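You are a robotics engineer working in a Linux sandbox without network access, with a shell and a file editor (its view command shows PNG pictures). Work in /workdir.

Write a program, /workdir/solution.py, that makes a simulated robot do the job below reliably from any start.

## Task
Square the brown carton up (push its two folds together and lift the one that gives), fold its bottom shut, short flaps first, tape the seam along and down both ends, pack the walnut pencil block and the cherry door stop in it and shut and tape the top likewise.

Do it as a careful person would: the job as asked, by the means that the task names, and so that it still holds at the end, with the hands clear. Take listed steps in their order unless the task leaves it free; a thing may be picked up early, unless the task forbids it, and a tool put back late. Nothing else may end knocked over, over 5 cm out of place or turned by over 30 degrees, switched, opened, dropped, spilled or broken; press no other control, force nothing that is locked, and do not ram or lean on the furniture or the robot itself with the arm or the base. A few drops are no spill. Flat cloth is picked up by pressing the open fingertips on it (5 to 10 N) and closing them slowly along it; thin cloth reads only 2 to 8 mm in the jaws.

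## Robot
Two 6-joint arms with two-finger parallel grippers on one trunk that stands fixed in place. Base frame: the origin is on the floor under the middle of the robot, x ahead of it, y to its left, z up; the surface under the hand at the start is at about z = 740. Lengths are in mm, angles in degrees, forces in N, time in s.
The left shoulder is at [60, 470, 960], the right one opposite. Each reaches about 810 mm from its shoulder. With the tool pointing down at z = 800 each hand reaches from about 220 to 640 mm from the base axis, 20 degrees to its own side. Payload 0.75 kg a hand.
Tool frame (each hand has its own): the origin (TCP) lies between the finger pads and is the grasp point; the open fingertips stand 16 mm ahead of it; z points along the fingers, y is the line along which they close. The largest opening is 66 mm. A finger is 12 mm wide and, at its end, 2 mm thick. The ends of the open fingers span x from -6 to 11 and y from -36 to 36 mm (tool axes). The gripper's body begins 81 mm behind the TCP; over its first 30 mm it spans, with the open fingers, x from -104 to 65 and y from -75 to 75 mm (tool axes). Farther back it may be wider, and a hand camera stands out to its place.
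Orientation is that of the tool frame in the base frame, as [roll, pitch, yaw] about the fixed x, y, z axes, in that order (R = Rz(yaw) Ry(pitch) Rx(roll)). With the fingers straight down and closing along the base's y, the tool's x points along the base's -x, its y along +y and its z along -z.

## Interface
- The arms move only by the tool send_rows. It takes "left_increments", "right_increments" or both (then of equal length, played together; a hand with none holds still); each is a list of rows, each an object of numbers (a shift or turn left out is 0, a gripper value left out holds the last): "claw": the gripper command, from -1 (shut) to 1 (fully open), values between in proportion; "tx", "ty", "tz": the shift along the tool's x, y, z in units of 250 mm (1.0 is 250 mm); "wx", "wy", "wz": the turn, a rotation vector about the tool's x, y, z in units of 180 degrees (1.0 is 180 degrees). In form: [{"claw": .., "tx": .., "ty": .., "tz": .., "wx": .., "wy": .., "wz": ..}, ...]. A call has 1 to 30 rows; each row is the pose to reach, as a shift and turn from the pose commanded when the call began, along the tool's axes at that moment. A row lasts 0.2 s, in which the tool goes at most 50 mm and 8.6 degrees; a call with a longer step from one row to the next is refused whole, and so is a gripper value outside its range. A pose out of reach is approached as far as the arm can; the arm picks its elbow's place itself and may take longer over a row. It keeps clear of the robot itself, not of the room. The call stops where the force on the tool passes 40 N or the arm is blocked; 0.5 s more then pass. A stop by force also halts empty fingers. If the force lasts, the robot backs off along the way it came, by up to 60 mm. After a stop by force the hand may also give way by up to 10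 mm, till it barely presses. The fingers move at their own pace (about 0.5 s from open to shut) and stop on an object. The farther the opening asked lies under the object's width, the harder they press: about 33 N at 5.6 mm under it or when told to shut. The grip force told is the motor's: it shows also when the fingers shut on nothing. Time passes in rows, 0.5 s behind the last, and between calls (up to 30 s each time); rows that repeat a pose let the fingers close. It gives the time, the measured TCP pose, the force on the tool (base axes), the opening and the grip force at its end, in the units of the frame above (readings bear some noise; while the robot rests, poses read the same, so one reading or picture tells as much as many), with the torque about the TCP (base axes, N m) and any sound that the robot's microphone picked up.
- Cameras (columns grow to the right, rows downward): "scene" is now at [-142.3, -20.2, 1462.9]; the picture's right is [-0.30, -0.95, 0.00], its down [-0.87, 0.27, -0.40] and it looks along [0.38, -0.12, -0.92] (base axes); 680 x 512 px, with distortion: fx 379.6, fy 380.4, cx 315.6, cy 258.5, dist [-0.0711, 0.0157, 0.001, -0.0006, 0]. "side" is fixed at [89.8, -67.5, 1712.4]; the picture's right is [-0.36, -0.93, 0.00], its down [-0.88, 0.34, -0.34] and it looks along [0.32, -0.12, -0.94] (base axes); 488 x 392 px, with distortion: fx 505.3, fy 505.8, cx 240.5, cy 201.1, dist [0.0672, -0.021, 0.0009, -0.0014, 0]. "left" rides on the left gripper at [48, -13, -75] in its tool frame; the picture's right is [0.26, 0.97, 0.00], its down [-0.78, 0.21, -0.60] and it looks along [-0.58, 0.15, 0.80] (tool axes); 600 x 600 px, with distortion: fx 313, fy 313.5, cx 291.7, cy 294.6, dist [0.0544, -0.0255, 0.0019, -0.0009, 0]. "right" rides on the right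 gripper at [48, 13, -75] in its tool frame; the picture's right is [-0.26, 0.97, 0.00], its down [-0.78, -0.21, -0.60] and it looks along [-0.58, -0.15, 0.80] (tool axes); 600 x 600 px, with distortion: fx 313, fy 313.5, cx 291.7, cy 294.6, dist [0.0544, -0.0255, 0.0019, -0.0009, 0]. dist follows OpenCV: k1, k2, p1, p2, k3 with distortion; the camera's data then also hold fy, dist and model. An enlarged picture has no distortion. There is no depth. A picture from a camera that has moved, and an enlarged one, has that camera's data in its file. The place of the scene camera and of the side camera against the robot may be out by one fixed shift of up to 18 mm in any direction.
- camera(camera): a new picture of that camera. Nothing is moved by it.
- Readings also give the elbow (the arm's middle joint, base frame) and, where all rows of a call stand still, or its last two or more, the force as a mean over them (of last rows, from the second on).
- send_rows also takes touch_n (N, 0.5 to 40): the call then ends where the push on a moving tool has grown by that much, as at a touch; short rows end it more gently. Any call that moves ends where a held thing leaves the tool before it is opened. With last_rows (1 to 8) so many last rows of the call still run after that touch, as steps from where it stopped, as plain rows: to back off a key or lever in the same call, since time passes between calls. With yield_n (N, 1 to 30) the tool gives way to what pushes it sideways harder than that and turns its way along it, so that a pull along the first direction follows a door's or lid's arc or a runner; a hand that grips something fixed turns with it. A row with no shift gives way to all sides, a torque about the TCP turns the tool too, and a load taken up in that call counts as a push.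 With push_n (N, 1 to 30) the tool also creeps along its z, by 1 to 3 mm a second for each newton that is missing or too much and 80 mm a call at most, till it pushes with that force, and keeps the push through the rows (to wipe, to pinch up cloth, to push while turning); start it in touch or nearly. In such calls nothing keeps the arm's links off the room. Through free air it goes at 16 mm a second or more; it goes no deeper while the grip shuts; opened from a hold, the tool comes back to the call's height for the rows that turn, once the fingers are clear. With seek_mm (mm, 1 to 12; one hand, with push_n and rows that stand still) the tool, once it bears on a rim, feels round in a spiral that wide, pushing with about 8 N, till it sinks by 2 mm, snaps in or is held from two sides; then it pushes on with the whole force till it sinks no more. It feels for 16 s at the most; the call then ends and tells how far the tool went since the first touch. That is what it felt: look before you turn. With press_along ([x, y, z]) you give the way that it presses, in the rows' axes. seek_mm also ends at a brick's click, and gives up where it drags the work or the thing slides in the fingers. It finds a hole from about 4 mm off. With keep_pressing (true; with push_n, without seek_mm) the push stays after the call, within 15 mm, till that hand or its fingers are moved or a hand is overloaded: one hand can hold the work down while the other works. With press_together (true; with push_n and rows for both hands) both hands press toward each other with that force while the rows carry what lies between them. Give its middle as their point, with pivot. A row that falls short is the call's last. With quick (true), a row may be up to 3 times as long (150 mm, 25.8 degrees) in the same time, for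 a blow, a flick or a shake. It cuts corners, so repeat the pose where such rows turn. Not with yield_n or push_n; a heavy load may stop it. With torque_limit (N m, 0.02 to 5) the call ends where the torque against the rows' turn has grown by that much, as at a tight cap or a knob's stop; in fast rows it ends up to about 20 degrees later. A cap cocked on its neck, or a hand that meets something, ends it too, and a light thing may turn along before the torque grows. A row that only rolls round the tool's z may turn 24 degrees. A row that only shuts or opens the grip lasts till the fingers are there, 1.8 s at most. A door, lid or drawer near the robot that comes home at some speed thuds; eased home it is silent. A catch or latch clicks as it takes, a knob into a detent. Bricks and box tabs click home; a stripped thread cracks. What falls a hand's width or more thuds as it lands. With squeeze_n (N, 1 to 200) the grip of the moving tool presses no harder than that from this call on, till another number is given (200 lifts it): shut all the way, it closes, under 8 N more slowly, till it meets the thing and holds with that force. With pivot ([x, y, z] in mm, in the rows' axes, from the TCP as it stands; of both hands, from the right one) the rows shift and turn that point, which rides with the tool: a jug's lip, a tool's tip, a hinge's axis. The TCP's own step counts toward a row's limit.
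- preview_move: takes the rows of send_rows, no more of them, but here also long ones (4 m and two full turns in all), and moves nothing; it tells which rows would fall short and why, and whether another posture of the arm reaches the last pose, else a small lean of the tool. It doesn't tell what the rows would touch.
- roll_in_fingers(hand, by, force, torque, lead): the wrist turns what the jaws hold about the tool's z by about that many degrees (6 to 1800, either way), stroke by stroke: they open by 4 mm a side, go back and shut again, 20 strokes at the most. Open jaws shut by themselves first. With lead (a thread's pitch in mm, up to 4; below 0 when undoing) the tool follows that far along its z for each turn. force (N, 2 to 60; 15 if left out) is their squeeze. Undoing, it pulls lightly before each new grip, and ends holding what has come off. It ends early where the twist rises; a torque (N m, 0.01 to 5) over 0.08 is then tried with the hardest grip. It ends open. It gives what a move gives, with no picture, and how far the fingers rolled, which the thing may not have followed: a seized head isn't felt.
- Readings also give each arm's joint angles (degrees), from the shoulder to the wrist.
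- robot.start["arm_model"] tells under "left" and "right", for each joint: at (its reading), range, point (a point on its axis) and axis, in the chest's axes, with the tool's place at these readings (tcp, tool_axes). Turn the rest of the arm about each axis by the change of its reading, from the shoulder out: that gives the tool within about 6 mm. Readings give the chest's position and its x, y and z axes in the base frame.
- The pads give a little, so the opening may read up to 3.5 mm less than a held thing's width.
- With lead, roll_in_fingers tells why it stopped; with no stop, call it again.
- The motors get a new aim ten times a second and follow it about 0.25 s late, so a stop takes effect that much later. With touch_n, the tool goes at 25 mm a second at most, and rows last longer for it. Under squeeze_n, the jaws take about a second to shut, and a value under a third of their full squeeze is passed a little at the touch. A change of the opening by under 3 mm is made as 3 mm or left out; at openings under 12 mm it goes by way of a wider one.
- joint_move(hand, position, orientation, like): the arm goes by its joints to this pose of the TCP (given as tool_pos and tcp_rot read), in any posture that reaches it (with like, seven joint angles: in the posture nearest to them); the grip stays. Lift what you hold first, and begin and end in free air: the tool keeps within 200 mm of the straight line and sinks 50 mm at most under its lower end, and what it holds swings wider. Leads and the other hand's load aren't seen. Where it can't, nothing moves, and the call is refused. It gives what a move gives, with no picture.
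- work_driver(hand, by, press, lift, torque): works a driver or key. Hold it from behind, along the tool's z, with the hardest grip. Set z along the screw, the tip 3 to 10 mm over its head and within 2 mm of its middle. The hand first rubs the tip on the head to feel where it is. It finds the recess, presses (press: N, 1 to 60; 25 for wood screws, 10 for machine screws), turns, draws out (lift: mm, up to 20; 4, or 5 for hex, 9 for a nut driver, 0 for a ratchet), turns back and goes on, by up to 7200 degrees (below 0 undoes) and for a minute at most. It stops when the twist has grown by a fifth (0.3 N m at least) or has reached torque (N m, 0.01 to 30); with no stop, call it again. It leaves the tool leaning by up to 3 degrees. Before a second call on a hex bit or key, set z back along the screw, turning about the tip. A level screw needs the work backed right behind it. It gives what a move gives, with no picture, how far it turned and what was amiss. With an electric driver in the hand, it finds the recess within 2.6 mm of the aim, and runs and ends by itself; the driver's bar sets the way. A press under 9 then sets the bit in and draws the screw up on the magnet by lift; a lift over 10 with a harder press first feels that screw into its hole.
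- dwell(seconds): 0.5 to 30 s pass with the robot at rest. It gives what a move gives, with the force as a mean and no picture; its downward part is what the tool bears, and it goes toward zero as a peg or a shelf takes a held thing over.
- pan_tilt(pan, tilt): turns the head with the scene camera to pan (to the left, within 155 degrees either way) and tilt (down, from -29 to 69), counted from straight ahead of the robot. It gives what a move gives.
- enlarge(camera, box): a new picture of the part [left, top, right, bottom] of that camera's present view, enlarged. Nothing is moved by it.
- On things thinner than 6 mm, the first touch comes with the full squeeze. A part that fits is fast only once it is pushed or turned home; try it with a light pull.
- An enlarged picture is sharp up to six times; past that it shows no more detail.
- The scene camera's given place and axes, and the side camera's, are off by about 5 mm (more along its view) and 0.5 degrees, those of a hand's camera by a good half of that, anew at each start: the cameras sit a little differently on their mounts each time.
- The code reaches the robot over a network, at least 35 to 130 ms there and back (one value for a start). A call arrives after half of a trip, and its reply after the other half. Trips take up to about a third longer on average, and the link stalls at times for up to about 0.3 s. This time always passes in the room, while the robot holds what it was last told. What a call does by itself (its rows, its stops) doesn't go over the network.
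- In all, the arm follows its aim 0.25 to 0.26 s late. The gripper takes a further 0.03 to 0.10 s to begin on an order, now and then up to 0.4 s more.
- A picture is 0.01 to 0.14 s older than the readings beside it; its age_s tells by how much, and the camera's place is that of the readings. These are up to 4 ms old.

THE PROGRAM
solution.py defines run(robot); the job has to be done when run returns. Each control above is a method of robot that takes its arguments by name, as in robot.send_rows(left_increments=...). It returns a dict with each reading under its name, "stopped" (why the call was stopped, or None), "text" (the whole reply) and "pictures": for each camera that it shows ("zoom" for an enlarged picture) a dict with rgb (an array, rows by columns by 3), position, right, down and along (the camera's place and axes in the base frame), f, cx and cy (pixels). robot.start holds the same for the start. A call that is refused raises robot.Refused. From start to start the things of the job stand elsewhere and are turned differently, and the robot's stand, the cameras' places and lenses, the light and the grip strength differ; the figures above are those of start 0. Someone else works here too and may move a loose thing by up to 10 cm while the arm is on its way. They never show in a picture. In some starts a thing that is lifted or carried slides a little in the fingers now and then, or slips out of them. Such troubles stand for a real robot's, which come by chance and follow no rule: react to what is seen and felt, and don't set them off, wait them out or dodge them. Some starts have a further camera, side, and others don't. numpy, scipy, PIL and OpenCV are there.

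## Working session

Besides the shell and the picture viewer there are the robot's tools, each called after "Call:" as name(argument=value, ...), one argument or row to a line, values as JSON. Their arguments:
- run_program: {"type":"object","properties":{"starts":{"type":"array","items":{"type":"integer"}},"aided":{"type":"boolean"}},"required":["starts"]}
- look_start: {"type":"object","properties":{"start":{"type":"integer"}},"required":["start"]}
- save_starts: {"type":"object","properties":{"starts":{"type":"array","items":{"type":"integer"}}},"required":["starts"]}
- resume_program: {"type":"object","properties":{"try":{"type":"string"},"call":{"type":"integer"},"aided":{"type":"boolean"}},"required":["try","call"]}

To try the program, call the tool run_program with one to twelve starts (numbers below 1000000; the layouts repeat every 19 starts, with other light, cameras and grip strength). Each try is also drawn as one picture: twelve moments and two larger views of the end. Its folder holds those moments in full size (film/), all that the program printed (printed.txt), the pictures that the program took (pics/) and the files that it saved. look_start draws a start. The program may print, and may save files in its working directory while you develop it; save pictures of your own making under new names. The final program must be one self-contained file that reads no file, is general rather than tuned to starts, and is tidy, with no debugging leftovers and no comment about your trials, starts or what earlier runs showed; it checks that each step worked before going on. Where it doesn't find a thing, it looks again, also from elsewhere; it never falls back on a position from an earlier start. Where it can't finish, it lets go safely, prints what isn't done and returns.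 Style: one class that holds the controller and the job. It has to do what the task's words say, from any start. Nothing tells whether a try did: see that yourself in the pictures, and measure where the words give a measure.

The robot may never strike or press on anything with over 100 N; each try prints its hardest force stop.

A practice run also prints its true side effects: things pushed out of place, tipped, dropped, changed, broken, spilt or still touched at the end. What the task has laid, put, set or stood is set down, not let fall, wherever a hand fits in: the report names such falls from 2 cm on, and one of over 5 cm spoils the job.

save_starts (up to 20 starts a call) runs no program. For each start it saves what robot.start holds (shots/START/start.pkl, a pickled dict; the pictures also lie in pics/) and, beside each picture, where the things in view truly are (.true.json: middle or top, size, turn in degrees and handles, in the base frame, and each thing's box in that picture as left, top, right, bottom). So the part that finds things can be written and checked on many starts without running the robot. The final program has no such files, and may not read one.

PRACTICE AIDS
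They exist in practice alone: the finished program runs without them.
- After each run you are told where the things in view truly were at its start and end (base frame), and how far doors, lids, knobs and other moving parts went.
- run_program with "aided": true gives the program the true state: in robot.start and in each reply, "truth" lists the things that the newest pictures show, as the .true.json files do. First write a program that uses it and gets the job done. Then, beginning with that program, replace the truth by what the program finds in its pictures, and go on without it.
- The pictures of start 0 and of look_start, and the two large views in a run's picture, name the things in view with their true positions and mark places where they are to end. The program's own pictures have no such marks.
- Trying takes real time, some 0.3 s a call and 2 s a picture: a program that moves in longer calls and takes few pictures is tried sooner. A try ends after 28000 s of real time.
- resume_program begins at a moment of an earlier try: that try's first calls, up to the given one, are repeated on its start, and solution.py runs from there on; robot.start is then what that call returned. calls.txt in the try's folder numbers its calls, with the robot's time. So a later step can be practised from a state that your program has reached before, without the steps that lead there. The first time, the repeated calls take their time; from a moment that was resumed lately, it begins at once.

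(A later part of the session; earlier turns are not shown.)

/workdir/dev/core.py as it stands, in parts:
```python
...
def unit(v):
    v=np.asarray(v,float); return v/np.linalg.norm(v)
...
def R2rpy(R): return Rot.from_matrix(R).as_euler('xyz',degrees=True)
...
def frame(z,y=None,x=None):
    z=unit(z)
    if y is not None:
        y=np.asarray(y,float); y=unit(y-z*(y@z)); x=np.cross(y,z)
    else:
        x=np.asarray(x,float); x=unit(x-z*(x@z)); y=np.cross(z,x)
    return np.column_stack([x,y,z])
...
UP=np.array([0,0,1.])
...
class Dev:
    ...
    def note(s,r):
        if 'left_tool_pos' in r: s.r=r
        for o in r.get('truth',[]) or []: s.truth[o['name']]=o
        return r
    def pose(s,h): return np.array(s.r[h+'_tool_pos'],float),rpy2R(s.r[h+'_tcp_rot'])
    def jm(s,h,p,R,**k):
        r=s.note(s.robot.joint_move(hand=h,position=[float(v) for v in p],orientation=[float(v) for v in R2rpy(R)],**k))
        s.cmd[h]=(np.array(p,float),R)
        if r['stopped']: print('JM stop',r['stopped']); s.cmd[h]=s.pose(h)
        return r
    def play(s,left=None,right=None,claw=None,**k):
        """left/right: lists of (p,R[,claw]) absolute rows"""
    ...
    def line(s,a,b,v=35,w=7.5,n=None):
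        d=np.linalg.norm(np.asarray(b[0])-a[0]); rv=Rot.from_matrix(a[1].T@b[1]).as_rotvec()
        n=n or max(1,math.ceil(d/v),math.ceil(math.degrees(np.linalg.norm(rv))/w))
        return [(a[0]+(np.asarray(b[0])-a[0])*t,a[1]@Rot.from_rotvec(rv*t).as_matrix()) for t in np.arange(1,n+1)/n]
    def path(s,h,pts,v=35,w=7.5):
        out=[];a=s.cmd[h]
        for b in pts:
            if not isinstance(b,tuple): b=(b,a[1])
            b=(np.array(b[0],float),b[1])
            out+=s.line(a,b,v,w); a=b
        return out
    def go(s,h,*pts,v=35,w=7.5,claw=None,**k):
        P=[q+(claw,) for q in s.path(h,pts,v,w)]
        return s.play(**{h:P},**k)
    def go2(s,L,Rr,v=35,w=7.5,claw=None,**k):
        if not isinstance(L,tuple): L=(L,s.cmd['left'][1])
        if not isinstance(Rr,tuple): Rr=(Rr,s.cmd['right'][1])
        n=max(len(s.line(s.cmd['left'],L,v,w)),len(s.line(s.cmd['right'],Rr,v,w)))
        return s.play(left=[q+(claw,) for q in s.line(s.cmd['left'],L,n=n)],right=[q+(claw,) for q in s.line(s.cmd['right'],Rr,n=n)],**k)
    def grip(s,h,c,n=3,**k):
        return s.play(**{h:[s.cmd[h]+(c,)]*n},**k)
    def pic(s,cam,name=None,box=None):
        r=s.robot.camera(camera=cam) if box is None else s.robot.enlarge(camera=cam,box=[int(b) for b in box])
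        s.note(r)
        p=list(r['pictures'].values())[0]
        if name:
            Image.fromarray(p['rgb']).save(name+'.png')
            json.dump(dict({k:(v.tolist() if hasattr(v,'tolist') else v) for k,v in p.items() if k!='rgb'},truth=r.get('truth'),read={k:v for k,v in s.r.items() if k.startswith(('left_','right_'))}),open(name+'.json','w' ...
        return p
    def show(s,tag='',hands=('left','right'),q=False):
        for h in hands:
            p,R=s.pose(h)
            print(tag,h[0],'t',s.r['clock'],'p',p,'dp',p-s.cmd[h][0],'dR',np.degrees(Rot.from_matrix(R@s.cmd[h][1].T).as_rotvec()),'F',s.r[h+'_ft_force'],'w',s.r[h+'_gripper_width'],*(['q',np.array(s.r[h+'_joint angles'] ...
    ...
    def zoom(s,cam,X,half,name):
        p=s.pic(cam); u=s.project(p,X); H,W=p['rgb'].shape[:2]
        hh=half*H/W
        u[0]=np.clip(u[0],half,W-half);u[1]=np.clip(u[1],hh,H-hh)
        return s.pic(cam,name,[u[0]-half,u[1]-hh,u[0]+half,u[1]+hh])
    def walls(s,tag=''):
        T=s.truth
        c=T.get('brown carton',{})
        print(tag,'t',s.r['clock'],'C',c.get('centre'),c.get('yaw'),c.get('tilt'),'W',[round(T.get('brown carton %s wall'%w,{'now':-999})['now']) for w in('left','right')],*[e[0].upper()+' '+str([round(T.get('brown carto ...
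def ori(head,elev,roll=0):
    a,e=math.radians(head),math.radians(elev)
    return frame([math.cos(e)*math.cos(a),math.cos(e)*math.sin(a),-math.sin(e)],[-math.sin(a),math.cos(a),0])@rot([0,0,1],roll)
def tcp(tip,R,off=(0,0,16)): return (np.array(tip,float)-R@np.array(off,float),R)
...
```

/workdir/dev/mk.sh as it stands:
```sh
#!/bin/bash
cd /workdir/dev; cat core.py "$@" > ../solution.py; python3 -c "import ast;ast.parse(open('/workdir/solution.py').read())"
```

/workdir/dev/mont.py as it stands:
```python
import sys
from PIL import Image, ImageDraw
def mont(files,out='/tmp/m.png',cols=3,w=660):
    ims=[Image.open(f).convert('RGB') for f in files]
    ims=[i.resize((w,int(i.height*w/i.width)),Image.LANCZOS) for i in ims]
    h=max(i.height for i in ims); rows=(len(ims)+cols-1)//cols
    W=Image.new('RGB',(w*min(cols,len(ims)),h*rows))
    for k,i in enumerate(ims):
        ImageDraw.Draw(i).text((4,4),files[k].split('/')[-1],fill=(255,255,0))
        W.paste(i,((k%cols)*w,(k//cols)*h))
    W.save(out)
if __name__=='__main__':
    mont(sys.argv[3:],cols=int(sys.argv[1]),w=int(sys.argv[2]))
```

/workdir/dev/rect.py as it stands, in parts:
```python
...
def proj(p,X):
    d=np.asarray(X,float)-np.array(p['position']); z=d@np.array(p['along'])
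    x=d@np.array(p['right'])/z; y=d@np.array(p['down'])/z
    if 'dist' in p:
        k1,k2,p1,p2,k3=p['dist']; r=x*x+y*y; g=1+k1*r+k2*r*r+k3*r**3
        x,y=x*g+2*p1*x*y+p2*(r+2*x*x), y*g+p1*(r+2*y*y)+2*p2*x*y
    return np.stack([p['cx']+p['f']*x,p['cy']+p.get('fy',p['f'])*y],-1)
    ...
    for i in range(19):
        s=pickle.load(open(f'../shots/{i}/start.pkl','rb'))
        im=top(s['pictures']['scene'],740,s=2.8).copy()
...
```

Call:
run_program(
  starts=[15],
  aided=true,
)

```text
start 15: the program ran to its end; ended at 24 s after 26 calls; force stops 0; side effects: none; picture: runs/006_start15/film.png
truly, at the start (base frame, mm): brown carton middle [445.0, -130.0, 742.0], turned -90.0 degrees; walnut pencil block middle [553.0, 168.0, 759.0], turned -99.0 degrees; brown carton inside top [400.0, -130.0, 818.0], turned -90.0 degrees; cherry door stop middle [381.0, 168.0, 757.0], turned 78.0 degrees; brown carton left bottom flap middle [360.0, -100.0, 748.0], turned to 0.0 degrees (shut 90.0, open 0.0); brown carton front bottom flap middle [356.0, -130.0, 742.0], turned to 0.0 degrees (shut 90.0, open 0.0); brown carton left wall middle [445.0, -100.0, 748.0], turned to 2.0 degrees (shut 90.0, open 0.0); brown carton back bottom flap middle [356.0, -280.0, 751.0], turned to 0.0 degrees (shut 90.0, open 0.0); brown carton back wall middle [445.0, -280.0, 751.0], turned to 178.0 degrees (shut 90.0, open 0.0); brown carton right bottom flap middle [360.0, -310.0, 744.0], turned to -0.0 degrees (shut 90.0, open 0.0); brown carton left top flap middle [530.0, -100.0, 748.0], turned to 0.0 degrees (shut 90.0, open 0.0); brown carton front top flap middle [534.0, -130.0, 742.0], turned to 0.0 degrees (shut 90.0, open 0.0); brown carton right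 wall middle [445.0, -310.0, 744.0], turned to 2.0 degrees (shut 90.0, open 0.0); brown carton back top flap middle [534.0, -280.0, 751.0], turned to 0.0 degrees (shut 90.0, open 0.0); red tape gun middle [465.0, -480.0, 769.0], turned 0.0 degrees; carton leaflet middle [745.0, -130.0, 873.0], turned -90.0 degrees
truly, at the end (base frame, mm): brown carton middle [445.0, -130.0, 742.0], turned -90.0 degrees; walnut pencil block middle [553.0, 168.0, 759.0], turned -99.0 degrees; brown carton inside top [400.0, -130.0, 818.0], turned -90.0 degrees; cherry door stop middle [381.0, 168.0, 757.0], turned 78.0 degrees; brown carton left bottom flap middle [360.0, -100.0, 748.0], turned to 0.0 degrees (shut 90.0, open 0.0); brown carton front bottom flap middle [356.0, -130.0, 742.0], turned to 0.0 degrees (shut 90.0, open 0.0); brown carton left wall middle [445.0, -100.0, 748.0], turned to 2.0 degrees (shut 90.0, open 0.0); brown carton right bottom flap middle [360.0, -310.0, 744.0], turned to -0.0 degrees (shut 90.0, open 0.0); brown carton back bottom flap middle [356.0, -280.0, 751.0], turned to 0.0 degrees (shut 90.0, open 0.0); brown carton left top flap middle [530.0, -100.0, 748.0], turned to 0.0 degrees (shut 90.0, open 0.0); brown carton right wall middle [445.0, -310.0, 744.0], turned to 2.0 degrees (shut 90.0, open 0.0); red tape gun middle [465.0, -480.0, 769.0], turned 0.0 degrees; brown carton back wall middle [445.0, -280.0, 751.0], turned to 178.0 degrees (shut 90.0, open 0.0); brown carton front top flap middle [534.0, -130.0, 742.0], turned to 0.0 degrees (shut 90.0, open 0.0); brown carton right top flap middle [530.0, -310.0, 744.0], turned to -0.0 degrees (shut 90.0, open 0.0); brown carton back top flap middle [534.0, -280.0, 751.0], turned to 0.0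 degrees (shut 90.0, open 0.0)
truly, parts that move: brown carton left bottom flap turns from 90 (shut) to 0 (open) degrees: 0 at the start, 0 to 0 on the way, 0 at the end; brown carton front bottom flap turns from 90 (shut) to 0 (open) degrees: 0 at the start, 0 to 0 on the way, 0 at the end; brown carton left wall turns from 90 (shut) to 0 (open) degrees: 2 at the start, 2 to 2 on the way, 2 at the end; brown carton back bottom flap turns from 90 (shut) to 0 (open) degrees: 0 at the start, 0 to 0 on the way, 0 at the end; brown carton back wall turns from 90 (shut) to 0 (open) degrees: 178 at the start, 178 to 178 on the way, 178 at the end; brown carton right bottom flap turns from 90 (shut) to 0 (open) degrees: -0 at the start, -0 to -0 on the way, -0 at the end; brown carton left top flap turns from 90 (shut) to 0 (open) degrees: 0 at the start, 0 to 0 on the way, 0 at the end; brown carton front top flap turns from 90 (shut) to 0 (open) degrees: 0 at the start, 0 to 0 on the way, 0 at the end
C1 r t 5.6 p [ 375.5 -410.5  810.2] dp [0.1 0.8 0.3] dR [-0.3 -0.   0.9] F [0.4, 0.2, 0.9] w 66.0
C2 r t 8.7 p [ 394.1 -422.4  807. ] dp [-1.   0.3 -0.1] dR [-0.2  0.1  0.5] F [-0.1, 0.5, 0.9] w 66.0
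M r t 13.1 p [ 302.6 -226.4  832.4] dp [ 0.3 -1.1 -0.2] dR [-0.2  0.3 -0.1] F [0.4, 0.1, 1.2] w 66.0
A1 l t 17.9 p [379.7  12.7 800. ] dp [-2.5  2.2 -4.1] dR [0.7 0.6 0.2] F [0.5, -0.6, 1.2] w 66.0
A2 l t 21.5 p [400.4  18.8 795.6] dp [-4.   2.4 -5.2] dR [ 0.9  0.7 -0.4] F [-1.0, 0.8, 0.1] w 66.0
A3 l t 24.1 p [321.7  18.  798.6] dp [-1.7  0.6 -2.2] dR [ 0.4 -0.  -0.7] F [-0.4, -0.1, 0.6] w 66.0
```

```bash
cd /workdir/runs/006_start15; python3 ../../dev/mont.py 3 600 C1.png C2.png M.png A1.png A2.png A3.png
```

```text
(no output)
```

View /tmp/m.png

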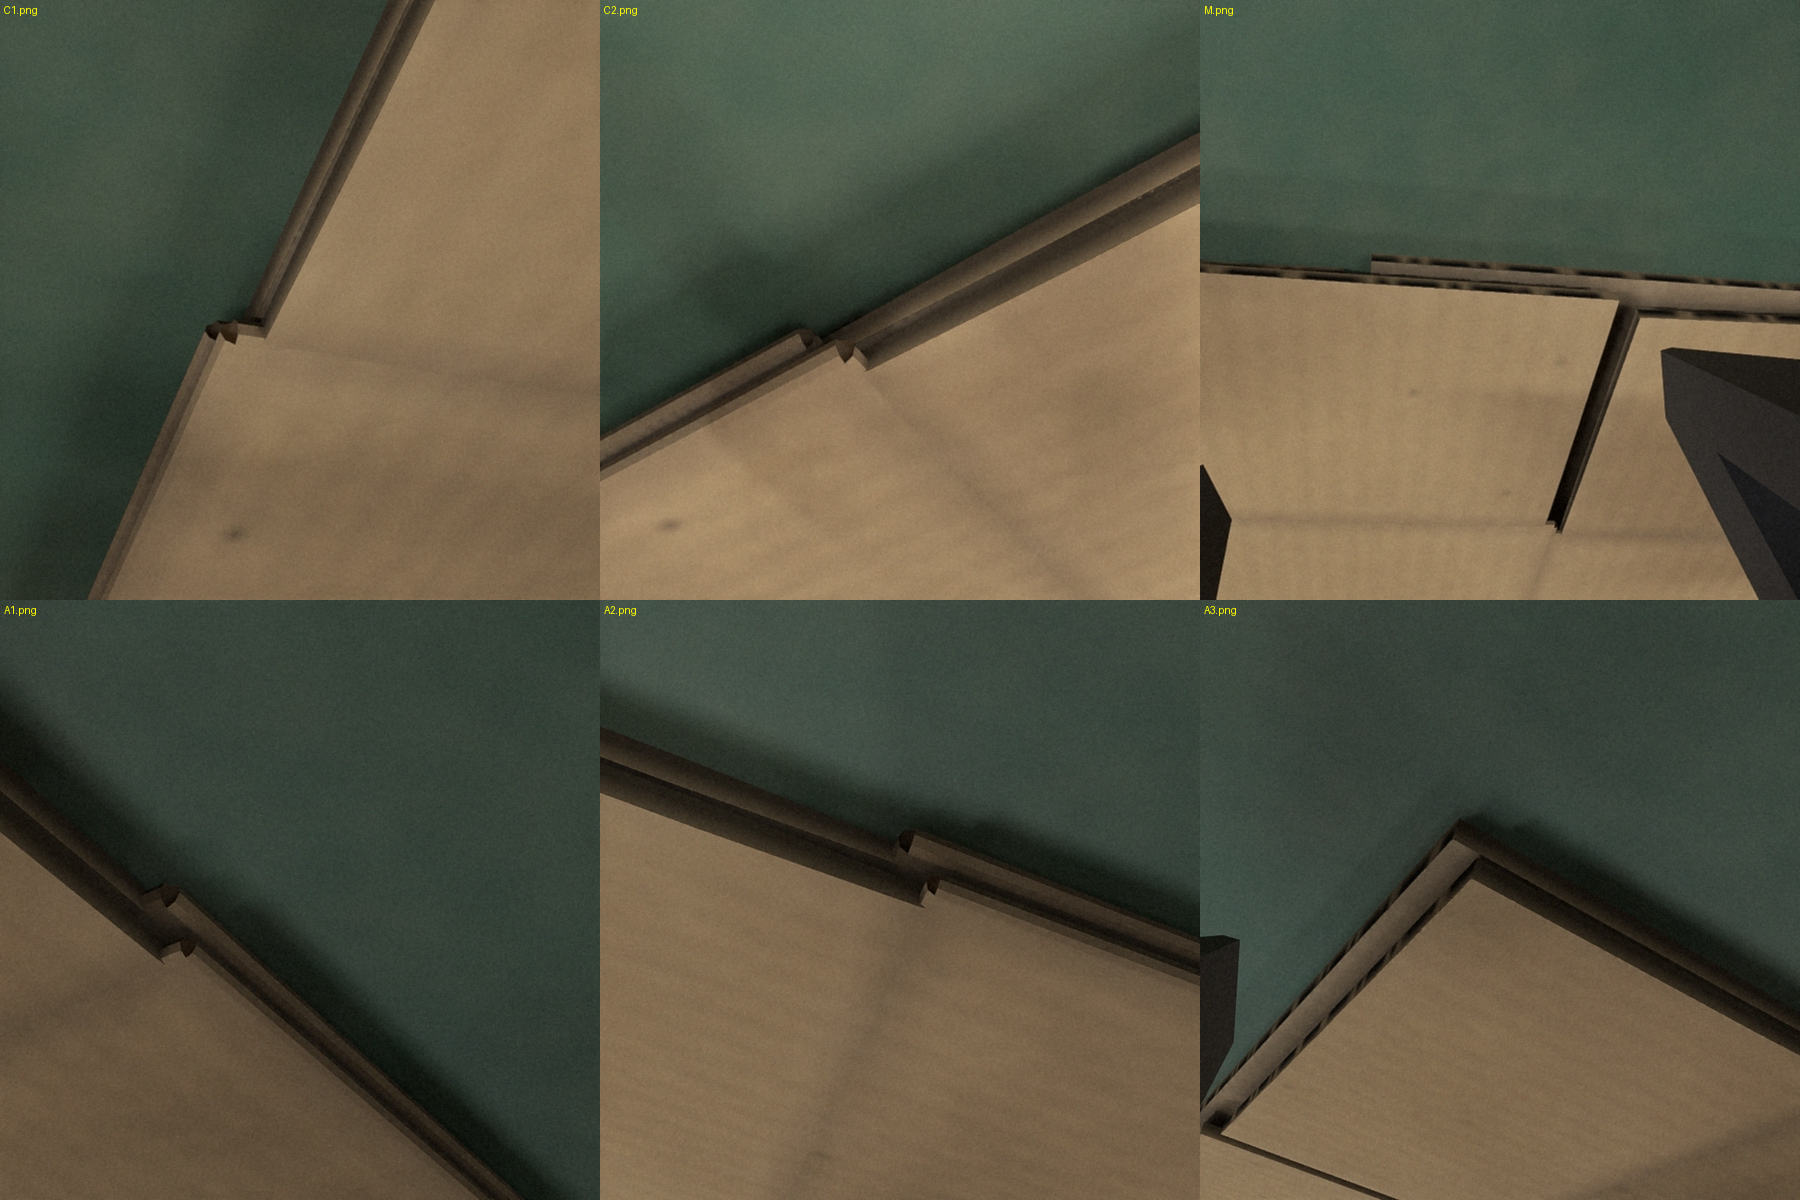

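```bash
cd /workdir/dev; cat > e4.py <<'EOF'
def run(robot):
    d=Dev(robot)
    d.note(robot.pan_tilt(pan=-8,tilt=55))
    d.jm('left',[330,400,950],ori(0,90))
    p=d.pic('scene'); P=np.array([300,-30,1000.]); a=unit(P+[0,-60,0]-p['position'])
    z=unit(np.cross(a,[1,0,0])); z=z*np.sign(z[1])
    for name,R in (('xview',frame(z,x=a)),('yview',frame(z,y=-a)),('mxview',frame(z,x=-a))):
        try:
            d.jm('right',P,R); d.show(name,['right'],True); d.zoom('scene',P-z*70,90,name)
            d.grip('right',-1); d.zoom('scene',P-z*70,90,name+'_c'); d.pic('right',name+'_h'); d.grip('right',1)
        except robot.Refused as e: print(name,e)
EOF
./mk.sh e4.py
```

```text
(no output)
```

Call:
run_program(
  starts=[15],
)

```text
start 15: the program ran to its end; ended at 26 s after 27 calls; force stops 0; side effects: none; picture: runs/007_start15/film.png
truly, at the start (base frame, mm): brown carton middle [445.0, -130.0, 742.0], turned -90.0 degrees; walnut pencil block middle [553.0, 168.0, 759.0], turned -99.0 degrees; brown carton inside top [400.0, -130.0, 818.0], turned -90.0 degrees; cherry door stop middle [381.0, 168.0, 757.0], turned 78.0 degrees; brown carton left bottom flap middle [360.0, -100.0, 748.0], turned to 0.0 degrees (shut 90.0, open 0.0); brown carton front bottom flap middle [356.0, -130.0, 742.0], turned to 0.0 degrees (shut 90.0, open 0.0); brown carton left wall middle [445.0, -100.0, 748.0], turned to 2.0 degrees (shut 90.0, open 0.0); brown carton back bottom flap middle [356.0, -280.0, 751.0], turned to 0.0 degrees (shut 90.0, open 0.0); brown carton back wall middle [445.0, -280.0, 751.0], turned to 178.0 degrees (shut 90.0, open 0.0); brown carton right bottom flap middle [360.0, -310.0, 744.0], turned to -0.0 degrees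 (shut 90.0, open 0.0); brown carton left top flap middle [530.0, -100.0, 748.0], turned to 0.0 degrees (shut 90.0, open 0.0); brown carton front top flap middle [534.0, -130.0, 742.0], turned to 0.0 degrees (shut 90.0, open 0.0); brown carton right wall middle [445.0, -310.0, 744.0], turned to 2.0 degrees (shut 90.0, open 0.0); brown carton back top flap middle [534.0, -280.0, 751.0], turned to 0.0 degrees (shut 90.0, open 0.0); red tape gun middle [465.0, -480.0, 769.0], turned 0.0 degrees; carton leaflet middle [745.0, -130.0, 873.0], turned -90.0 degrees
truly, at the end (base frame, mm): brown carton middle [445.0, -130.0, 742.0], turned -90.0 degrees; walnut pencil block middle [553.0, 168.0, 759.0], turned -99.0 degrees; brown carton inside top [400.0, -130.0, 818.0], turned -90.0 degrees; cherry door stop middle [381.0, 168.0, 757.0], turned 78.0 degrees; brown carton left bottom flap middle [360.0, -100.0, 748.0], turned to 0.0 degrees (shut 90.0, open 0.0); brown carton front bottom flap middle [356.0, -130.0, 742.0], turned to 0.0 degrees (shut 90.0, open 0.0); brown carton left wall middle [445.0, -100.0, 748.0], turned to 2.0 degrees (shut 90.0, open 0.0); brown carton left top flap middle [530.0, -100.0, 748.0], turned to 0.0 degrees (shut 90.0, open 0.0); brown carton back bottom flap middle [356.0, -280.0, 751.0], turned to 0.0 degrees (shut 90.0, open 0.0); brown carton front top flap middle [534.0, -130.0, 742.0], turned to 0.0 degrees (shut 90.0, open 0.0); blue buffing cloth middle [651.0, 405.0, 758.0], its own corners [[542.0, 376.0, 741.0], [650.0, 402.0, 741.0], [771.0, 472.0, 741.0], [674.0, 341.0, 741.0]], 26% lying open; brown carton right bottom flap middle [360.0, -310.0, 744.0], turned to -0.0 degrees (shut 90.0, open 0.0); brown carton back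 wall middle [445.0, -280.0, 751.0], turned to 178.0 degrees (shut 90.0, open 0.0); brown carton right wall middle [445.0, -310.0, 744.0], turned to 2.0 degrees (shut 90.0, open 0.0); brown carton back top flap middle [534.0, -280.0, 751.0], turned to 0.0 degrees (shut 90.0, open 0.0)
truly, parts that move: brown carton left bottom flap turns from 90 (shut) to 0 (open) degrees: 0 at the start, 0 to 0 on the way, 0 at the end; brown carton front bottom flap turns from 90 (shut) to 0 (open) degrees: 0 at the start, 0 to 0 on the way, 0 at the end; brown carton left wall turns from 90 (shut) to 0 (open) degrees: 2 at the start, 2 to 2 on the way, 2 at the end; brown carton back bottom flap turns from 90 (shut) to 0 (open) degrees: 0 at the start, 0 to 0 on the way, 0 at the end; brown carton back wall turns from 90 (shut) to 0 (open) degrees: 178 at the start, 178 to 178 on the way, 178 at the end; brown carton right bottom flap turns from 90 (shut) to 0 (open) degrees: -0 at the start, -0 to -0 on the way, -0 at the end; brown carton left top flap turns from 90 (shut) to 0 (open) degrees: 0 at the start, 0 to 0 on the way, 0 at the end; brown carton front top flap turns from 90 (shut) to 0 (open) degrees: 0 at the start, 0 to 0 on the way, 0 at the end
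xview r t 6.9 p [299.7 -28.4 986.2] dp [ -0.3   1.6 -13.8] dR [-1.4  0.9  0. ] F [1.8, 2.5, -1.5] w 66.0 q [ 46.  14. 121. -62. -51.  -1.]
yview r t 13.2 p [299.7 -30.1 986.1] dp [ -0.3  -0.1 -13.9] dR [-1.4  0.7  0.1] F [2.7, 1.2, -1.1] w 65.9 q [ 45.  14. 121. -62. -52.  89.]
mxview r t 21.9 p [298.9 -29.6 996.3] dp [-1.1  0.4 -3.7] dR [-0.7 -0.1  0.1] F [-0.8, 1.3, 1.8] w 65.9 q [ 46.  13. 121. 118.  51.  -1.]
```

```bash
cd /workdir/runs/007_start15; cat > /workdir/dev/toolview.py <<'EOF'
import sys,json,numpy as np,cv2
from PIL import Image
sys.path.insert(0,'/workdir/dev')
from rect import proj
from scipy.spatial.transform import Rotation as Rot
out=[]
for n in sys.argv[1:]:
    p=json.load(open(n+'.json')); im=np.array(Image.open(n+'.png'))
    P=np.array(p['read']['right_tool_pos']); R=Rot.from_euler('xyz',p['read']['right_tcp_rot'],degrees=True).as_matrix()
    ax=1 if 'xview' in n else 0
    s=0.3
    A,Z=np.meshgrid(np.arange(-125,100,s),np.arange(-190,40,s),indexing='ij')
    X=P+A[...,None]*R[:,ax]+Z[...,None]*R[:,2]
    u=proj(p,X).astype(np.float32); o=cv2.remap(im,u[...,0],u[...,1],cv2.INTER_CUBIC)
    o=(255*(o/255.)**0.6).astype(np.uint8)
    for a in range(-120,100,20):
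        cv2.line(o,(0,int((a+125)/s)),(2000,int((a+125)/s)),(0,255,255) if a else (255,0,0),1); cv2.putText(o,str(a),(0,int((a+125)/s)),0,.4,(0,0,255))
    for z in range(-180,40,20):
        cv2.line(o,(int((z+190)/s),0),(int((z+190)/s),2000),(0,255,255) if z else (255,0,0),1); cv2.putText(o,str(z),(int((z+190)/s),12),0,.4,(0,0,255))
    out.append(o)
Image.fromarray(np.vstack([np.hstack(out[:2]),np.hstack(out[2:4])])).save('/tmp/m.png')
EOF
python3 /workdir/dev/toolview.py xview xview_c yview mxview
```

```text
(no output)
```

View /tmp/m.png

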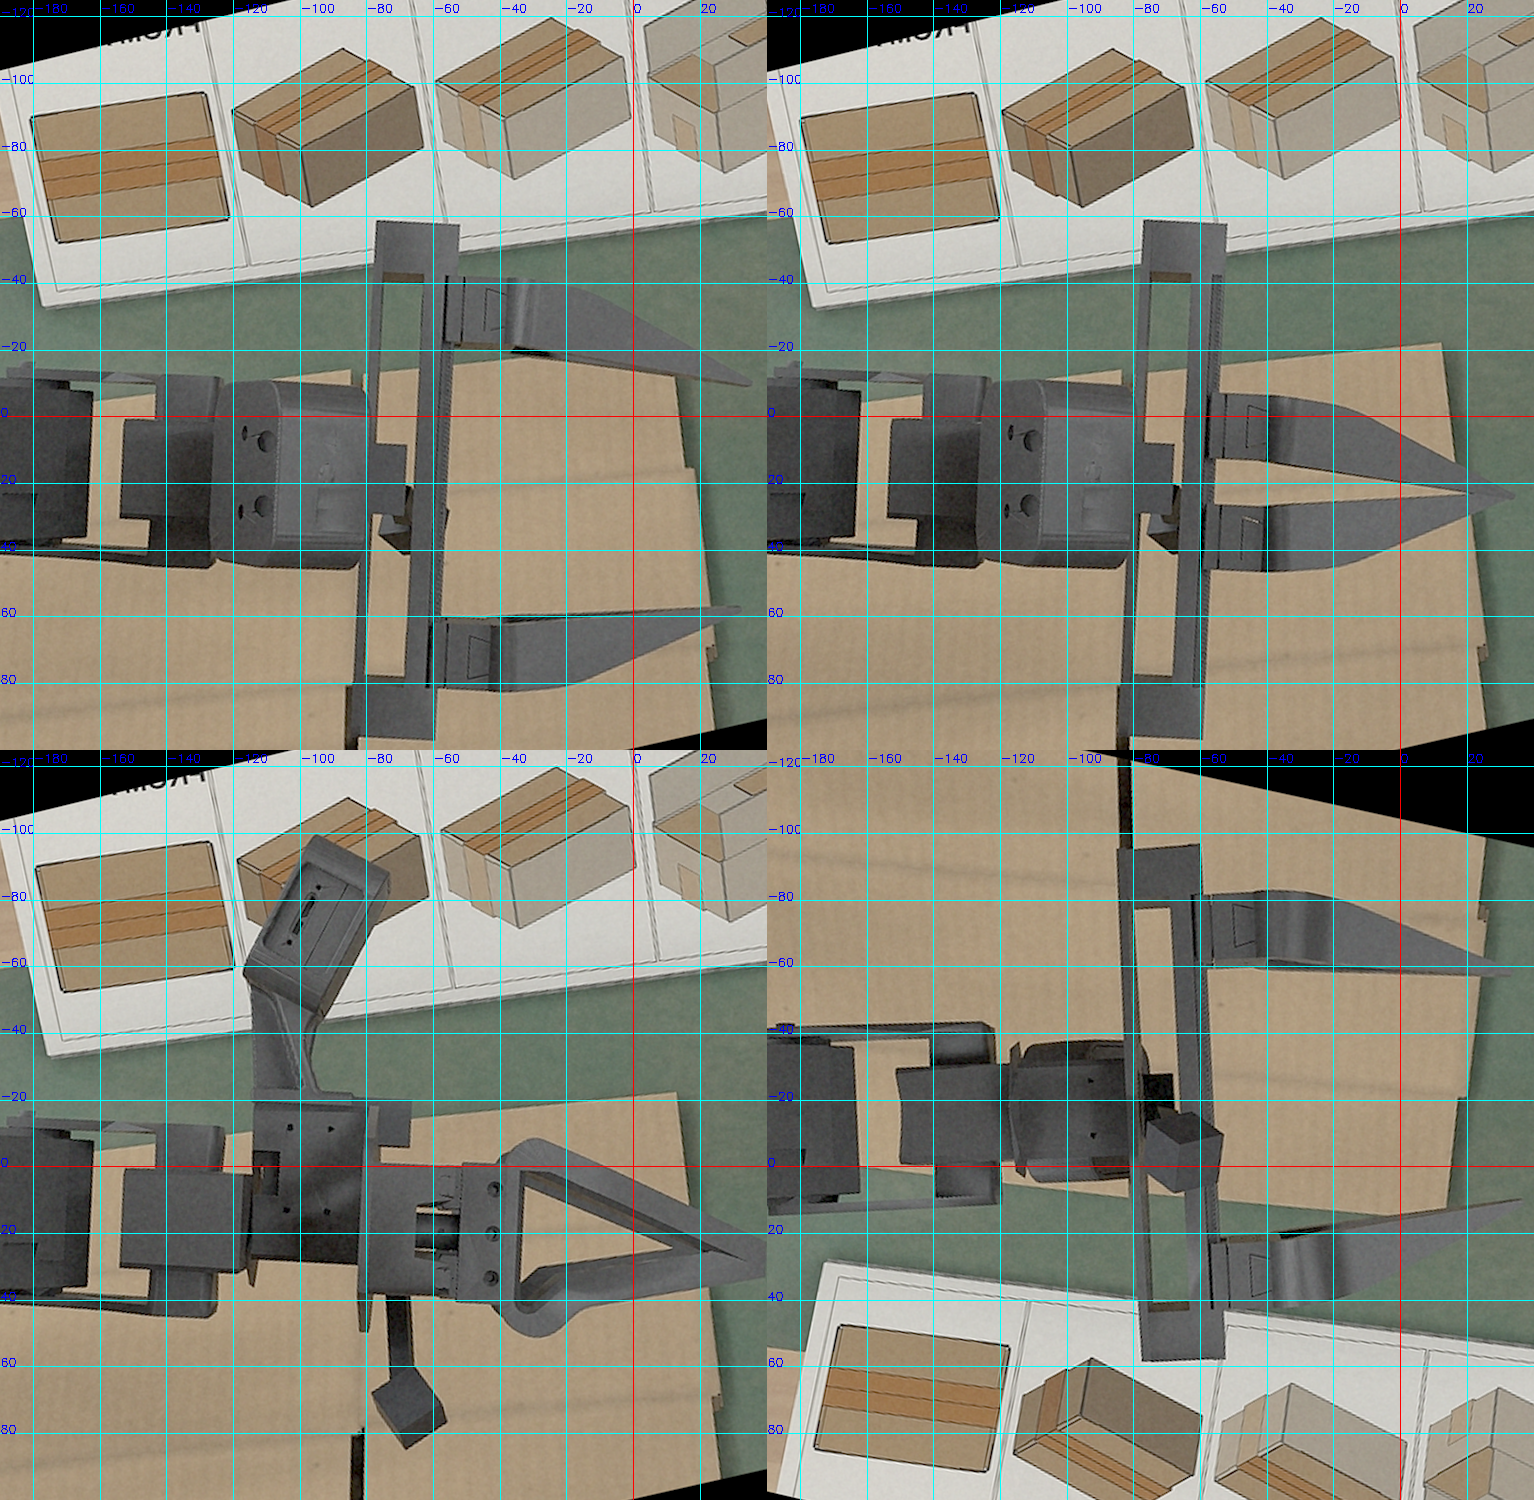

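```bash
cd /workdir/dev; cat >> core.py <<'EOF'
def claw(w): return float(np.clip(w/33-1,-1,1))
def floor(d,h,tip,R,off,z0=752,thr=2.5):
    """lower until the reading stops following; returns the read tip height"""
    for z in np.arange(z0,725,-3.):
        d.go(h,tcp([tip[0],tip[1],z],R,off)); p,Rm=d.pose(h)
        if d.r[h+'_ft_force'][2]>7: break
    return (p+Rm@np.array(off,float))[2]
EOF
cat > e2.py <<'EOF'
def run(robot):
    d=Dev(robot)
    d.note(robot.pan_tilt(pan=-8,tilt=55))
    R=ori(45,90)
    d.jm('left',[330,300,950],ori(-45,70))
    c=np.array(d.truth['brown carton']['centre']); x=c[0]
    d.jm('right',[x,-200,850],ori(90,70)); d.grip('right',claw(66)); 
    d.go('right',[x,-200,775],[x,-200,767],v=15); d.show('above',['right'])
    d.go('right',[x,-110,767],v=10); d.show('dragged',['right']); d.walls('dragged')
    d.go('right',[x,-110,880],claw=claw(20)); d.walls()
    c=np.array(d.truth['brown carton']['centre']); a=math.radians(d.truth['brown carton']['yaw']); u=-np.array([math.cos(a),math.sin(a),0]); c[2]=0
    A=c+105*u; C=A-360*u; hd=math.degrees(a)
    RL=ori(hd,60); RR=ori(hd+180,60); off=(5,0,16)
    d.jm('left',*tcp(A+15*u+830*UP,RL,off)); d.grip('left',claw(20))
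    d.jm('right',*tcp(C-15*u+830*UP,RR,off))
    d.go2(tcp(A+15*u+760*UP,RL,off),tcp(C-15*u+760*UP,RR,off),v=20)
    zl=floor(d,'left',A+15*u,RL,off); zr=floor(d,'right',C-15*u,RR,off); print(zl,zr); d.show()
    for k,z in ((-10,2),(0,2),(10,2),(20,4),(30,6),(40,8),(45,14),(45,25),(45,40)):
        d.go2(tcp(A-k*u+(zl+1)*UP,RL,off),tcp(C+k*u+(zr+z)*UP,RR,off),v=5); d.show('push%d'%k); d.walls()
        if k in(20,40): d.zoom('scene',A-180*u+760*UP,130,'d%d'%k); d.pic('left','l%d'%k); d.pic('right','r%d'%k)
        if d.truth['brown carton left wall']['now']>20 or d.r['stopped']: break
    d.zoom('scene',A-180*u+760*UP,130,'e')
EOF
./mk.sh e2.py
```

```text
(no output)
```

Call:
run_program(
  starts=[15],
  aided=true,
)

```text
start 15: the program ran to its end; ended at 39 s after 39 calls; force stops 0; side effects: order right is still touched; order back is still touched; order left is still touched; picture: runs/008_start15/film.png
truly, at the start (base frame, mm): brown carton middle [445.0, -130.0, 742.0], turned -90.0 degrees; walnut pencil block middle [553.0, 168.0, 759.0], turned -99.0 degrees; brown carton inside top [400.0, -130.0, 818.0], turned -90.0 degrees; cherry door stop middle [381.0, 168.0, 757.0], turned 78.0 degrees; brown carton left bottom flap middle [360.0, -100.0, 748.0], turned to 0.0 degrees (shut 90.0, open 0.0); brown carton front bottom flap middle [356.0, -130.0, 742.0], turned to 0.0 degrees (shut 90.0, open 0.0); brown carton left wall middle [445.0, -100.0, 748.0], turned to 2.0 degrees (shut 90.0, open 0.0); brown carton back bottom flap middle [356.0, -280.0, 751.0], turned to 0.0 degrees (shut 90.0, open 0.0); brown carton back wall middle [445.0, -280.0, 751.0], turned to 178.0 degrees (shut 90.0, open 0.0); brown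 carton right bottom flap middle [360.0, -310.0, 744.0], turned to -0.0 degrees (shut 90.0, open 0.0); brown carton left top flap middle [530.0, -100.0, 748.0], turned to 0.0 degrees (shut 90.0, open 0.0); brown carton front top flap middle [534.0, -130.0, 742.0], turned to 0.0 degrees (shut 90.0, open 0.0); brown carton right wall middle [445.0, -310.0, 744.0], turned to 2.0 degrees (shut 90.0, open 0.0); brown carton back top flap middle [534.0, -280.0, 751.0], turned to 0.0 degrees (shut 90.0, open 0.0); red tape gun middle [465.0, -480.0, 769.0], turned 0.0 degrees; carton leaflet middle [745.0, -130.0, 873.0], turned -90.0 degrees
truly, at the end (base frame, mm): brown carton middle [484.0, -45.0, 746.0], turned -97.0 degrees; walnut pencil block middle [553.0, 168.0, 759.0], turned -99.0 degrees; brown carton inside top [440.0, -37.0, 823.0], turned -97.0 degrees; cherry door stop middle [381.0, 168.0, 757.0], turned 78.0 degrees; brown carton left wall middle [487.0, -15.0, 751.0], turned to 2.1 degrees (shut 90.0, open 0.0); brown carton right wall middle [464.0, -224.0, 756.0], turned to 2.0 degrees (shut 90.0, open 0.0); brown carton left top flap middle [572.0, -24.0, 751.0], turned to -0.0 degrees (shut 90.0, open 0.0); brown carton back wall middle [467.0, -193.0, 761.0], turned to 178.0 degrees (shut 90.0, open 0.0); brown carton right top flap middle [548.0, -233.0, 756.0], turned to 0.0 degrees (shut 90.0, open 0.0); brown carton right bottom flap middle [379.0, -214.0, 756.0], turned to -0.0 degrees (shut 90.0, open 0.0); brown carton left bottom flap middle [403.0, -5.0, 751.0], turned to 0.0 degrees (shut 90.0, open 0.0); brown carton front top flap middle [572.0, -55.0, 746.0], turned to 0.0 degrees (shut 90.0, open 0.0); brown carton back top flap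 middle [555.0, -203.0, 761.0], turned to -0.0 degrees (shut 90.0, open 0.0); brown carton back bottom flap middle [379.0, -183.0, 761.0], turned to 0.0 degrees (shut 90.0, open 0.0); brown carton front bottom flap middle [396.0, -35.0, 746.0], turned to 0.0 degrees (shut 90.0, open 0.0); red tape gun middle [465.0, -480.0, 769.0], turned 0.0 degrees
truly, parts that move: brown carton left bottom flap turns from 90 (shut) to 0 (open) degrees: 0 at the start, 0 to 0 on the way, 0 at the end; brown carton front bottom flap turns from 90 (shut) to 0 (open) degrees: 0 at the start, 0 to 0 on the way, 0 at the end; brown carton left wall turns from 90 (shut) to 0 (open) degrees: 2 at the start, 2 to 2.1 on the way, 2.1 at the end; brown carton back bottom flap turns from 90 (shut) to 0 (open) degrees: 0 at the start, 0 to 0 on the way, 0 at the end; brown carton back wall turns from 90 (shut) to 0 (open) degrees: 178 at the start, 178 to 178 on the way, 178 at the end; brown carton right bottom flap turns from 90 (shut) to 0 (open) degrees: -0 at the start, -0 to -0 on the way, -0 at the end; brown carton left top flap turns from 90 (shut) to 0 (open) degrees: 0 at the start, 0 to 0 on the way, -0 at the end; brown carton front top flap turns from 90 (shut) to 0 (open) degrees: 0 at the start, 0 to 0 on the way, 0 at the end
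   0.9 -0.6] F [-5.8, -3.7, 12.4] w 19.7
 t 27.0 C [469.0, -46.0, 742.0] -93.0 0 W [2, 2] B [0, 0, 0, 0] T [0, -999, 0, 0]
push0 l t 28.2 p [478.4  77.6 757. ] dp [ 3.7 15.1 -1.2] dR [0.5 1.2 1.2] F [-9.1, 11.4, 12.0] w 19.4
push0 r t 28.2 p [ 451.9 -319.2  761.6] dp [ -3.6 -14.9  -1.7] dR [-0.2  1.5 -1.9] F [-12.0, -9.9, 15.1] w 19.0
 t 28.2 C [469.0, -46.0, 742.0] -93.0 0 W [2, 2] B [0, 0, 0, 0] T [0, -999, 0, 0]
push10 l t 29.4 p [485.2  72.5 757.4] dp [11.  20.  -0.8] dR [0.5 0.8 2.2] F [-7.2, 10.6, 11.4] w 19.6
push10 r t 29.4 p [ 457.5 -315.4  761.6] dp [  1.5 -21.1  -1.7] dR [-0.3  1.1 -2.6] F [-8.9, -11.5, 12.4] w 19.7
 t 29.4 C [469.0, -46.0, 742.0] -93.0 0 W [2, 2] B [0, 0, 0, 0] T [0, -999, 0, 0]
push20 l t 30.6 p [491.9  67.6 757.3] dp [18.3 25.1 -0.9] dR [0.5 0.2 2.3] F [-5.7, 13.4, 11.7] w 21.0
push20 r t 30.6 p [ 460.9 -309.6  761.6] dp [  4.4 -25.3  -3.7] dR [-0.6  0.5 -2.5] F [-2.7, -9.7, 5.0] w 20.4
 t 30.6 C [470.0, -42.0, 742.0] -95.0 0 W [2, 2] B [0, 0, 0, 0] T [0, -999, 0, 0]
push30 l t 33.0 p [497.9  65.5 757.6] dp [24.8 32.9 -0.6] dR [ 0.9 -0.3  2. ] F [-7.4, 19.8, 16.0] w 21.5
push30 r t 33.0 p [ 464.9 -310.5  761.5] dp [  7.9 -36.1  -5.8] dR [-1.1  0.4 -3.4] F [-4.1, -16.4, 5.6] w 20.4
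 t 33.0 C [475.0, -43.0, 742.0] -95.0 0 W [2, 2] B [0, 0, 0, 0] T [0, 0, 0, 0]
push40 l t 34.2 p [505.7  64.2 757.9] dp [33.1 41.6 -0.3] dR [ 1.  -0.6  2.8] F [-7.5, 21.6, 17.6] w 21.5
push40 r t 34.2 p [ 467.7 -311.4  761.5] dp [ 10.1 -47.   -7.8] dR [-1.4  0.5 -4.3] F [-5.1, -19.6, 4.1] w 20.4
 t 34.2 C [481.0, -44.0, 742.0] -96.0 0 W [2, 2] B [0, 0, 0, 0] T [0, 0, 0, 0]
push45 l t 36.3 p [508.6  63.1 758. ] dp [36.3 45.5 -0.2] dR [ 1.1 -0.6  3. ] F [-7.9, 23.0, 17.1] w 21.4
push45 r t 36.3 p [ 468.4 -312.   761.4] dp [ 10.6 -52.6 -13.9] dR [-1.7  1.  -4.9] F [-4.1, -20.4, 1.8] w 20.4
 t 36.3 C [484.0, -45.0, 742.0] -96.0 0 W [2, 2] B [0, 0, 0, 0] T [0, 0, 0, 0]
push45 l t 37.5 p [508.7  63.1 758. ] dp [36.4 45.5 -0.2] dR [ 1.1 -0.6  3.3] F [-6.6, 22.5, 16.8] w 21.4
push45 r t 37.5 p [ 465.2 -311.5  763.7] dp [  7.4 -52.1 -22.6] dR [-1.9  2.  -4.8] F [-0.7, -19.4, -2.3] w 20.4
 t 37.5 C [484.0, -45.0, 742.0] -96.0 0 W [2, 2] B [0, 0, 0, 0] T [0, 0, 0, 0]
push45 l t 38.8 p [509.   63.2 758. ] dp [36.7 45.6 -0.2] dR [ 1.1 -0.6  3.4] F [-6.5, 23.0, 16.8] w 21.4
push45 r t 38.8 p [ 464.8 -310.2  778.6] dp [  7.  -50.8 -22.7] dR [-2.   2.2 -4.8] F [-2.0, -18.3, -2.4] w 20.4
 t 38.8 C [484.0, -45.0, 746.0] -97.0 2 W [2, 2] B [0, 0, 0, 0] T [0, 0, 0, 0]
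```

```bash
cd /workdir/dev; cat >> core.py <<'EOF'
def Ry(a): c,s=math.cos(a),math.sin(a); return np.array([[c,0,s],[0,1,0],[-s,0,c]])
def Rz(a): c,s=math.cos(a),math.sin(a); return np.array([[c,-s,0],[s,c,0],[0,0,1]])
def Rx(a): c,s=math.cos(a),math.sin(a); return np.array([[1,0,0],[0,c,-s],[0,s,c]])
SH={'left':np.array([60,470,960.]),'right':np.array([60,-470,960.])}
MIR={'left':np.array([-1,1,1,-1,1,-1.]),'right':np.ones(6)}
TOOL=np.array([[0,0,1],[0,1,0],[-1,0,0.]])
def fk(h,q):
    a=np.radians(np.asarray(q,float)*MIR[h]); S=SH[h]
    R1=Rz(a[0]); R2=R1@Ry(a[1]); E=S+R2@[60,0,300]; R3=R2@Ry(a[2]-math.pi/2); W=E+R3@[300,0,0]
    R4=R3@Rx(a[3]); R5=R4@Ry(a[4]); R6=R5@Rx(a[5]); P=W+R6@[200,0,0]
    ax=np.array([UP,R1[:,1],R1[:,1],R3[:,0],R4[:,1],R5[:,0]])*MIR[h][:,None]; pt=np.array([S,S,E,W,W,W])
    J=np.vstack([np.cross(ax,P-pt).T,ax.T])
    return P,R6@TOOL,J,pt
def ik(h,p,R,near=None):
    W=np.asarray(p,float)-200*R[:,2]-SH[h]; a0=math.atan2(W[1],W[0]); r=math.hypot(W[0],W[1]); D=math.hypot(r,W[2]); L=math.hypot(60,300)
    if D>L+299.5 or D<60: return None
    up=math.atan2(r,W[2])-math.acos((L*L+D*D-300**2)/(2*L*D)); a1=up-math.atan2(60,300)
    a2=math.atan2(r-L*math.sin(up),W[2]-L*math.cos(up))-a1
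    M=(Rz(a0)@Ry(a1+a2-math.pi/2)).T@R@TOOL.T
    b=math.acos(np.clip(M[0,0],-1,1)); out=[]
    for sg in(1,-1):
        out.append(np.degrees([a0,a1,a2,math.atan2(sg*M[1,0],-sg*M[2,0]),sg*b,math.atan2(sg*M[0,1],sg*M[0,2])])*MIR[h])
    return out[0] if near is None else min(out,key=lambda q:np.abs(q-near)[3:].sum())
def joints(r,h): return np.array(r[h+'_joint angles'])[[0,1,3,4,5,6]]
EOF
python3 - <<'EOF'
s=open('core.py').read()
s=s.replace("""            if r['stopped']:
                print('STOP'""","""            if not r['stopped'] and 'push_n' not in k and 'yield_n' not in k:
                for h,v in paths.items():
                    q=v[min(i+29,n-1)]
                    open('log.jsonl','a').write(json.dumps(dict(h=h,p=list(map(float,q[0])),R=q[1].tolist(),q=joints(r,h).tolist(),F=r[h+'_ft_force'],M=r[h+'_moment']))+'\\n')
            if r['stopped']:
                print('STOP'""")
open('core.py','w').write(s)
exec(s)
for i in (0,1,5):
    st=pickle.load(open(f'../shots/{i}/start.pkl','rb'))
    for h in('left','right'):
        P,R,J,_=fk(h,joints(st,h)); print(P,st[h+'_tool_pos'],R2rpy(R),st[h+'_tcp_rot'],ik(h,P,R)-joints(st,h))
EOF
cat > e2.py <<'EOF'
def run(robot):
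    d=Dev(robot)
    d.note(robot.pan_tilt(pan=-8,tilt=55))
    d.jm('left',[330,300,950],ori(-45,70))
    c=np.array(d.truth['brown carton']['centre']); x=c[0]
    d.jm('right',[x,-160,850],ori(90,70)); d.grip('right',claw(66)); 
    d.go('right',[x,-160,775],[x,-160,767],v=15); d.show('above',['right'])
    d.go('right',[x-12,-80,767],v=10); d.show('dragged',['right']); d.walls('dragged')
    d.go('right',[x-12,-80,880],claw=claw(20)); d.walls()
    c=np.array(d.truth['brown carton']['centre']); a=math.radians(d.truth['brown carton']['yaw']); u=-np.array([math.cos(a),math.sin(a),0]); c[2]=0
    A=c+105*u; C=A-360*u; hd=math.degrees(a)
    RL=ori(hd,60); RR=ori(hd+180,60); off=(5,0,16)
    d.jm('left',*tcp(A+15*u+830*UP,RL,off)); d.grip('left',claw(20))
    d.jm('right',*tcp(C-15*u+830*UP,RR,off))
    d.go2(tcp(A+15*u+760*UP,RL,off),tcp(C-15*u+760*UP,RR,off),v=20)
    zl=floor(d,'left',A+15*u,RL,off); zr=floor(d,'right',C-15*u,RR,off); print(zl,zr); d.show()
    d.go2(tcp(A+0*u+(zl+4)*UP,RL,off),tcp(C-0*u+(zr+6)*UP,RR,off),v=5); d.show('near'); d.walls()
    mid=(A+C)/2+745*UP
    for F,dz in ((10,0),(20,0),(30,0),(30,6),(30,6),(30,10)):
        pl,Rl=d.cmd['left']; pr,Rr=d.cmd['right']
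        try:
            r=d.play(left=[(pl,Rl)]*10,right=d.line((pr,Rr),(pr+dz*UP,Rr),n=10),push_n=F,press_together=True)
        except robot.Refused as e: print(e); break
        print([l for l in r['text'].split('\n') if not l.startswith(('left_','right_','chest','head','clock'))])
        d.show('F%d'%F); d.walls()
        if d.truth['brown carton left wall']['now']>20 or d.r['stopped']: break
    d.zoom('scene',A-180*u+760*UP,130,'e'); d.pic('left','l'); d.pic('right','r')
EOF
./mk.sh e2.py
```

```text
[351.8   9.5 985.9] [351.4, 9.6, 986.8] [179.1  -0.7 179.7] [179.1, -0.6, 179.7] [ 0.  0. -0. -0.  0.  0.]
[ 297.8 -346.1  978.3] [297.2, -346.0, 978.3] [-179.6   -0.6 -179.9] [-179.6, -0.6, -179.9] [ 0. -0.  0.  0.  0. -0.]
[410.  559.2 934. ] [409.4, 558.8, 933.8] [-179.6   -1.6 -179.9] [-179.6, -1.6, -179.9] [-0. -0.  0. -0.  0. -0.]
[ 373.  -401.  1029.4] [372.8, -401.2, 1029.5] [-179.8   -0.7 -179.9] [-179.8, -0.6, -179.9] [-0.  0. -0. -0.  0. -0.]
[ 420.1  251.1 1008.3] [419.6, 251.3, 1008.9] [179.5  -0.9 179.8] [179.4, -0.8, 179.8] [ 0.  0. -0. -0.  0.  0.]
[ 334.1 -112.8 1033.1] [334.0, -113.3, 1033.3] [-179.3   -0.6 -179.7] [-179.2, -0.5, -179.8] [ 0.  0.  0. -0.  0.  0.]
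```

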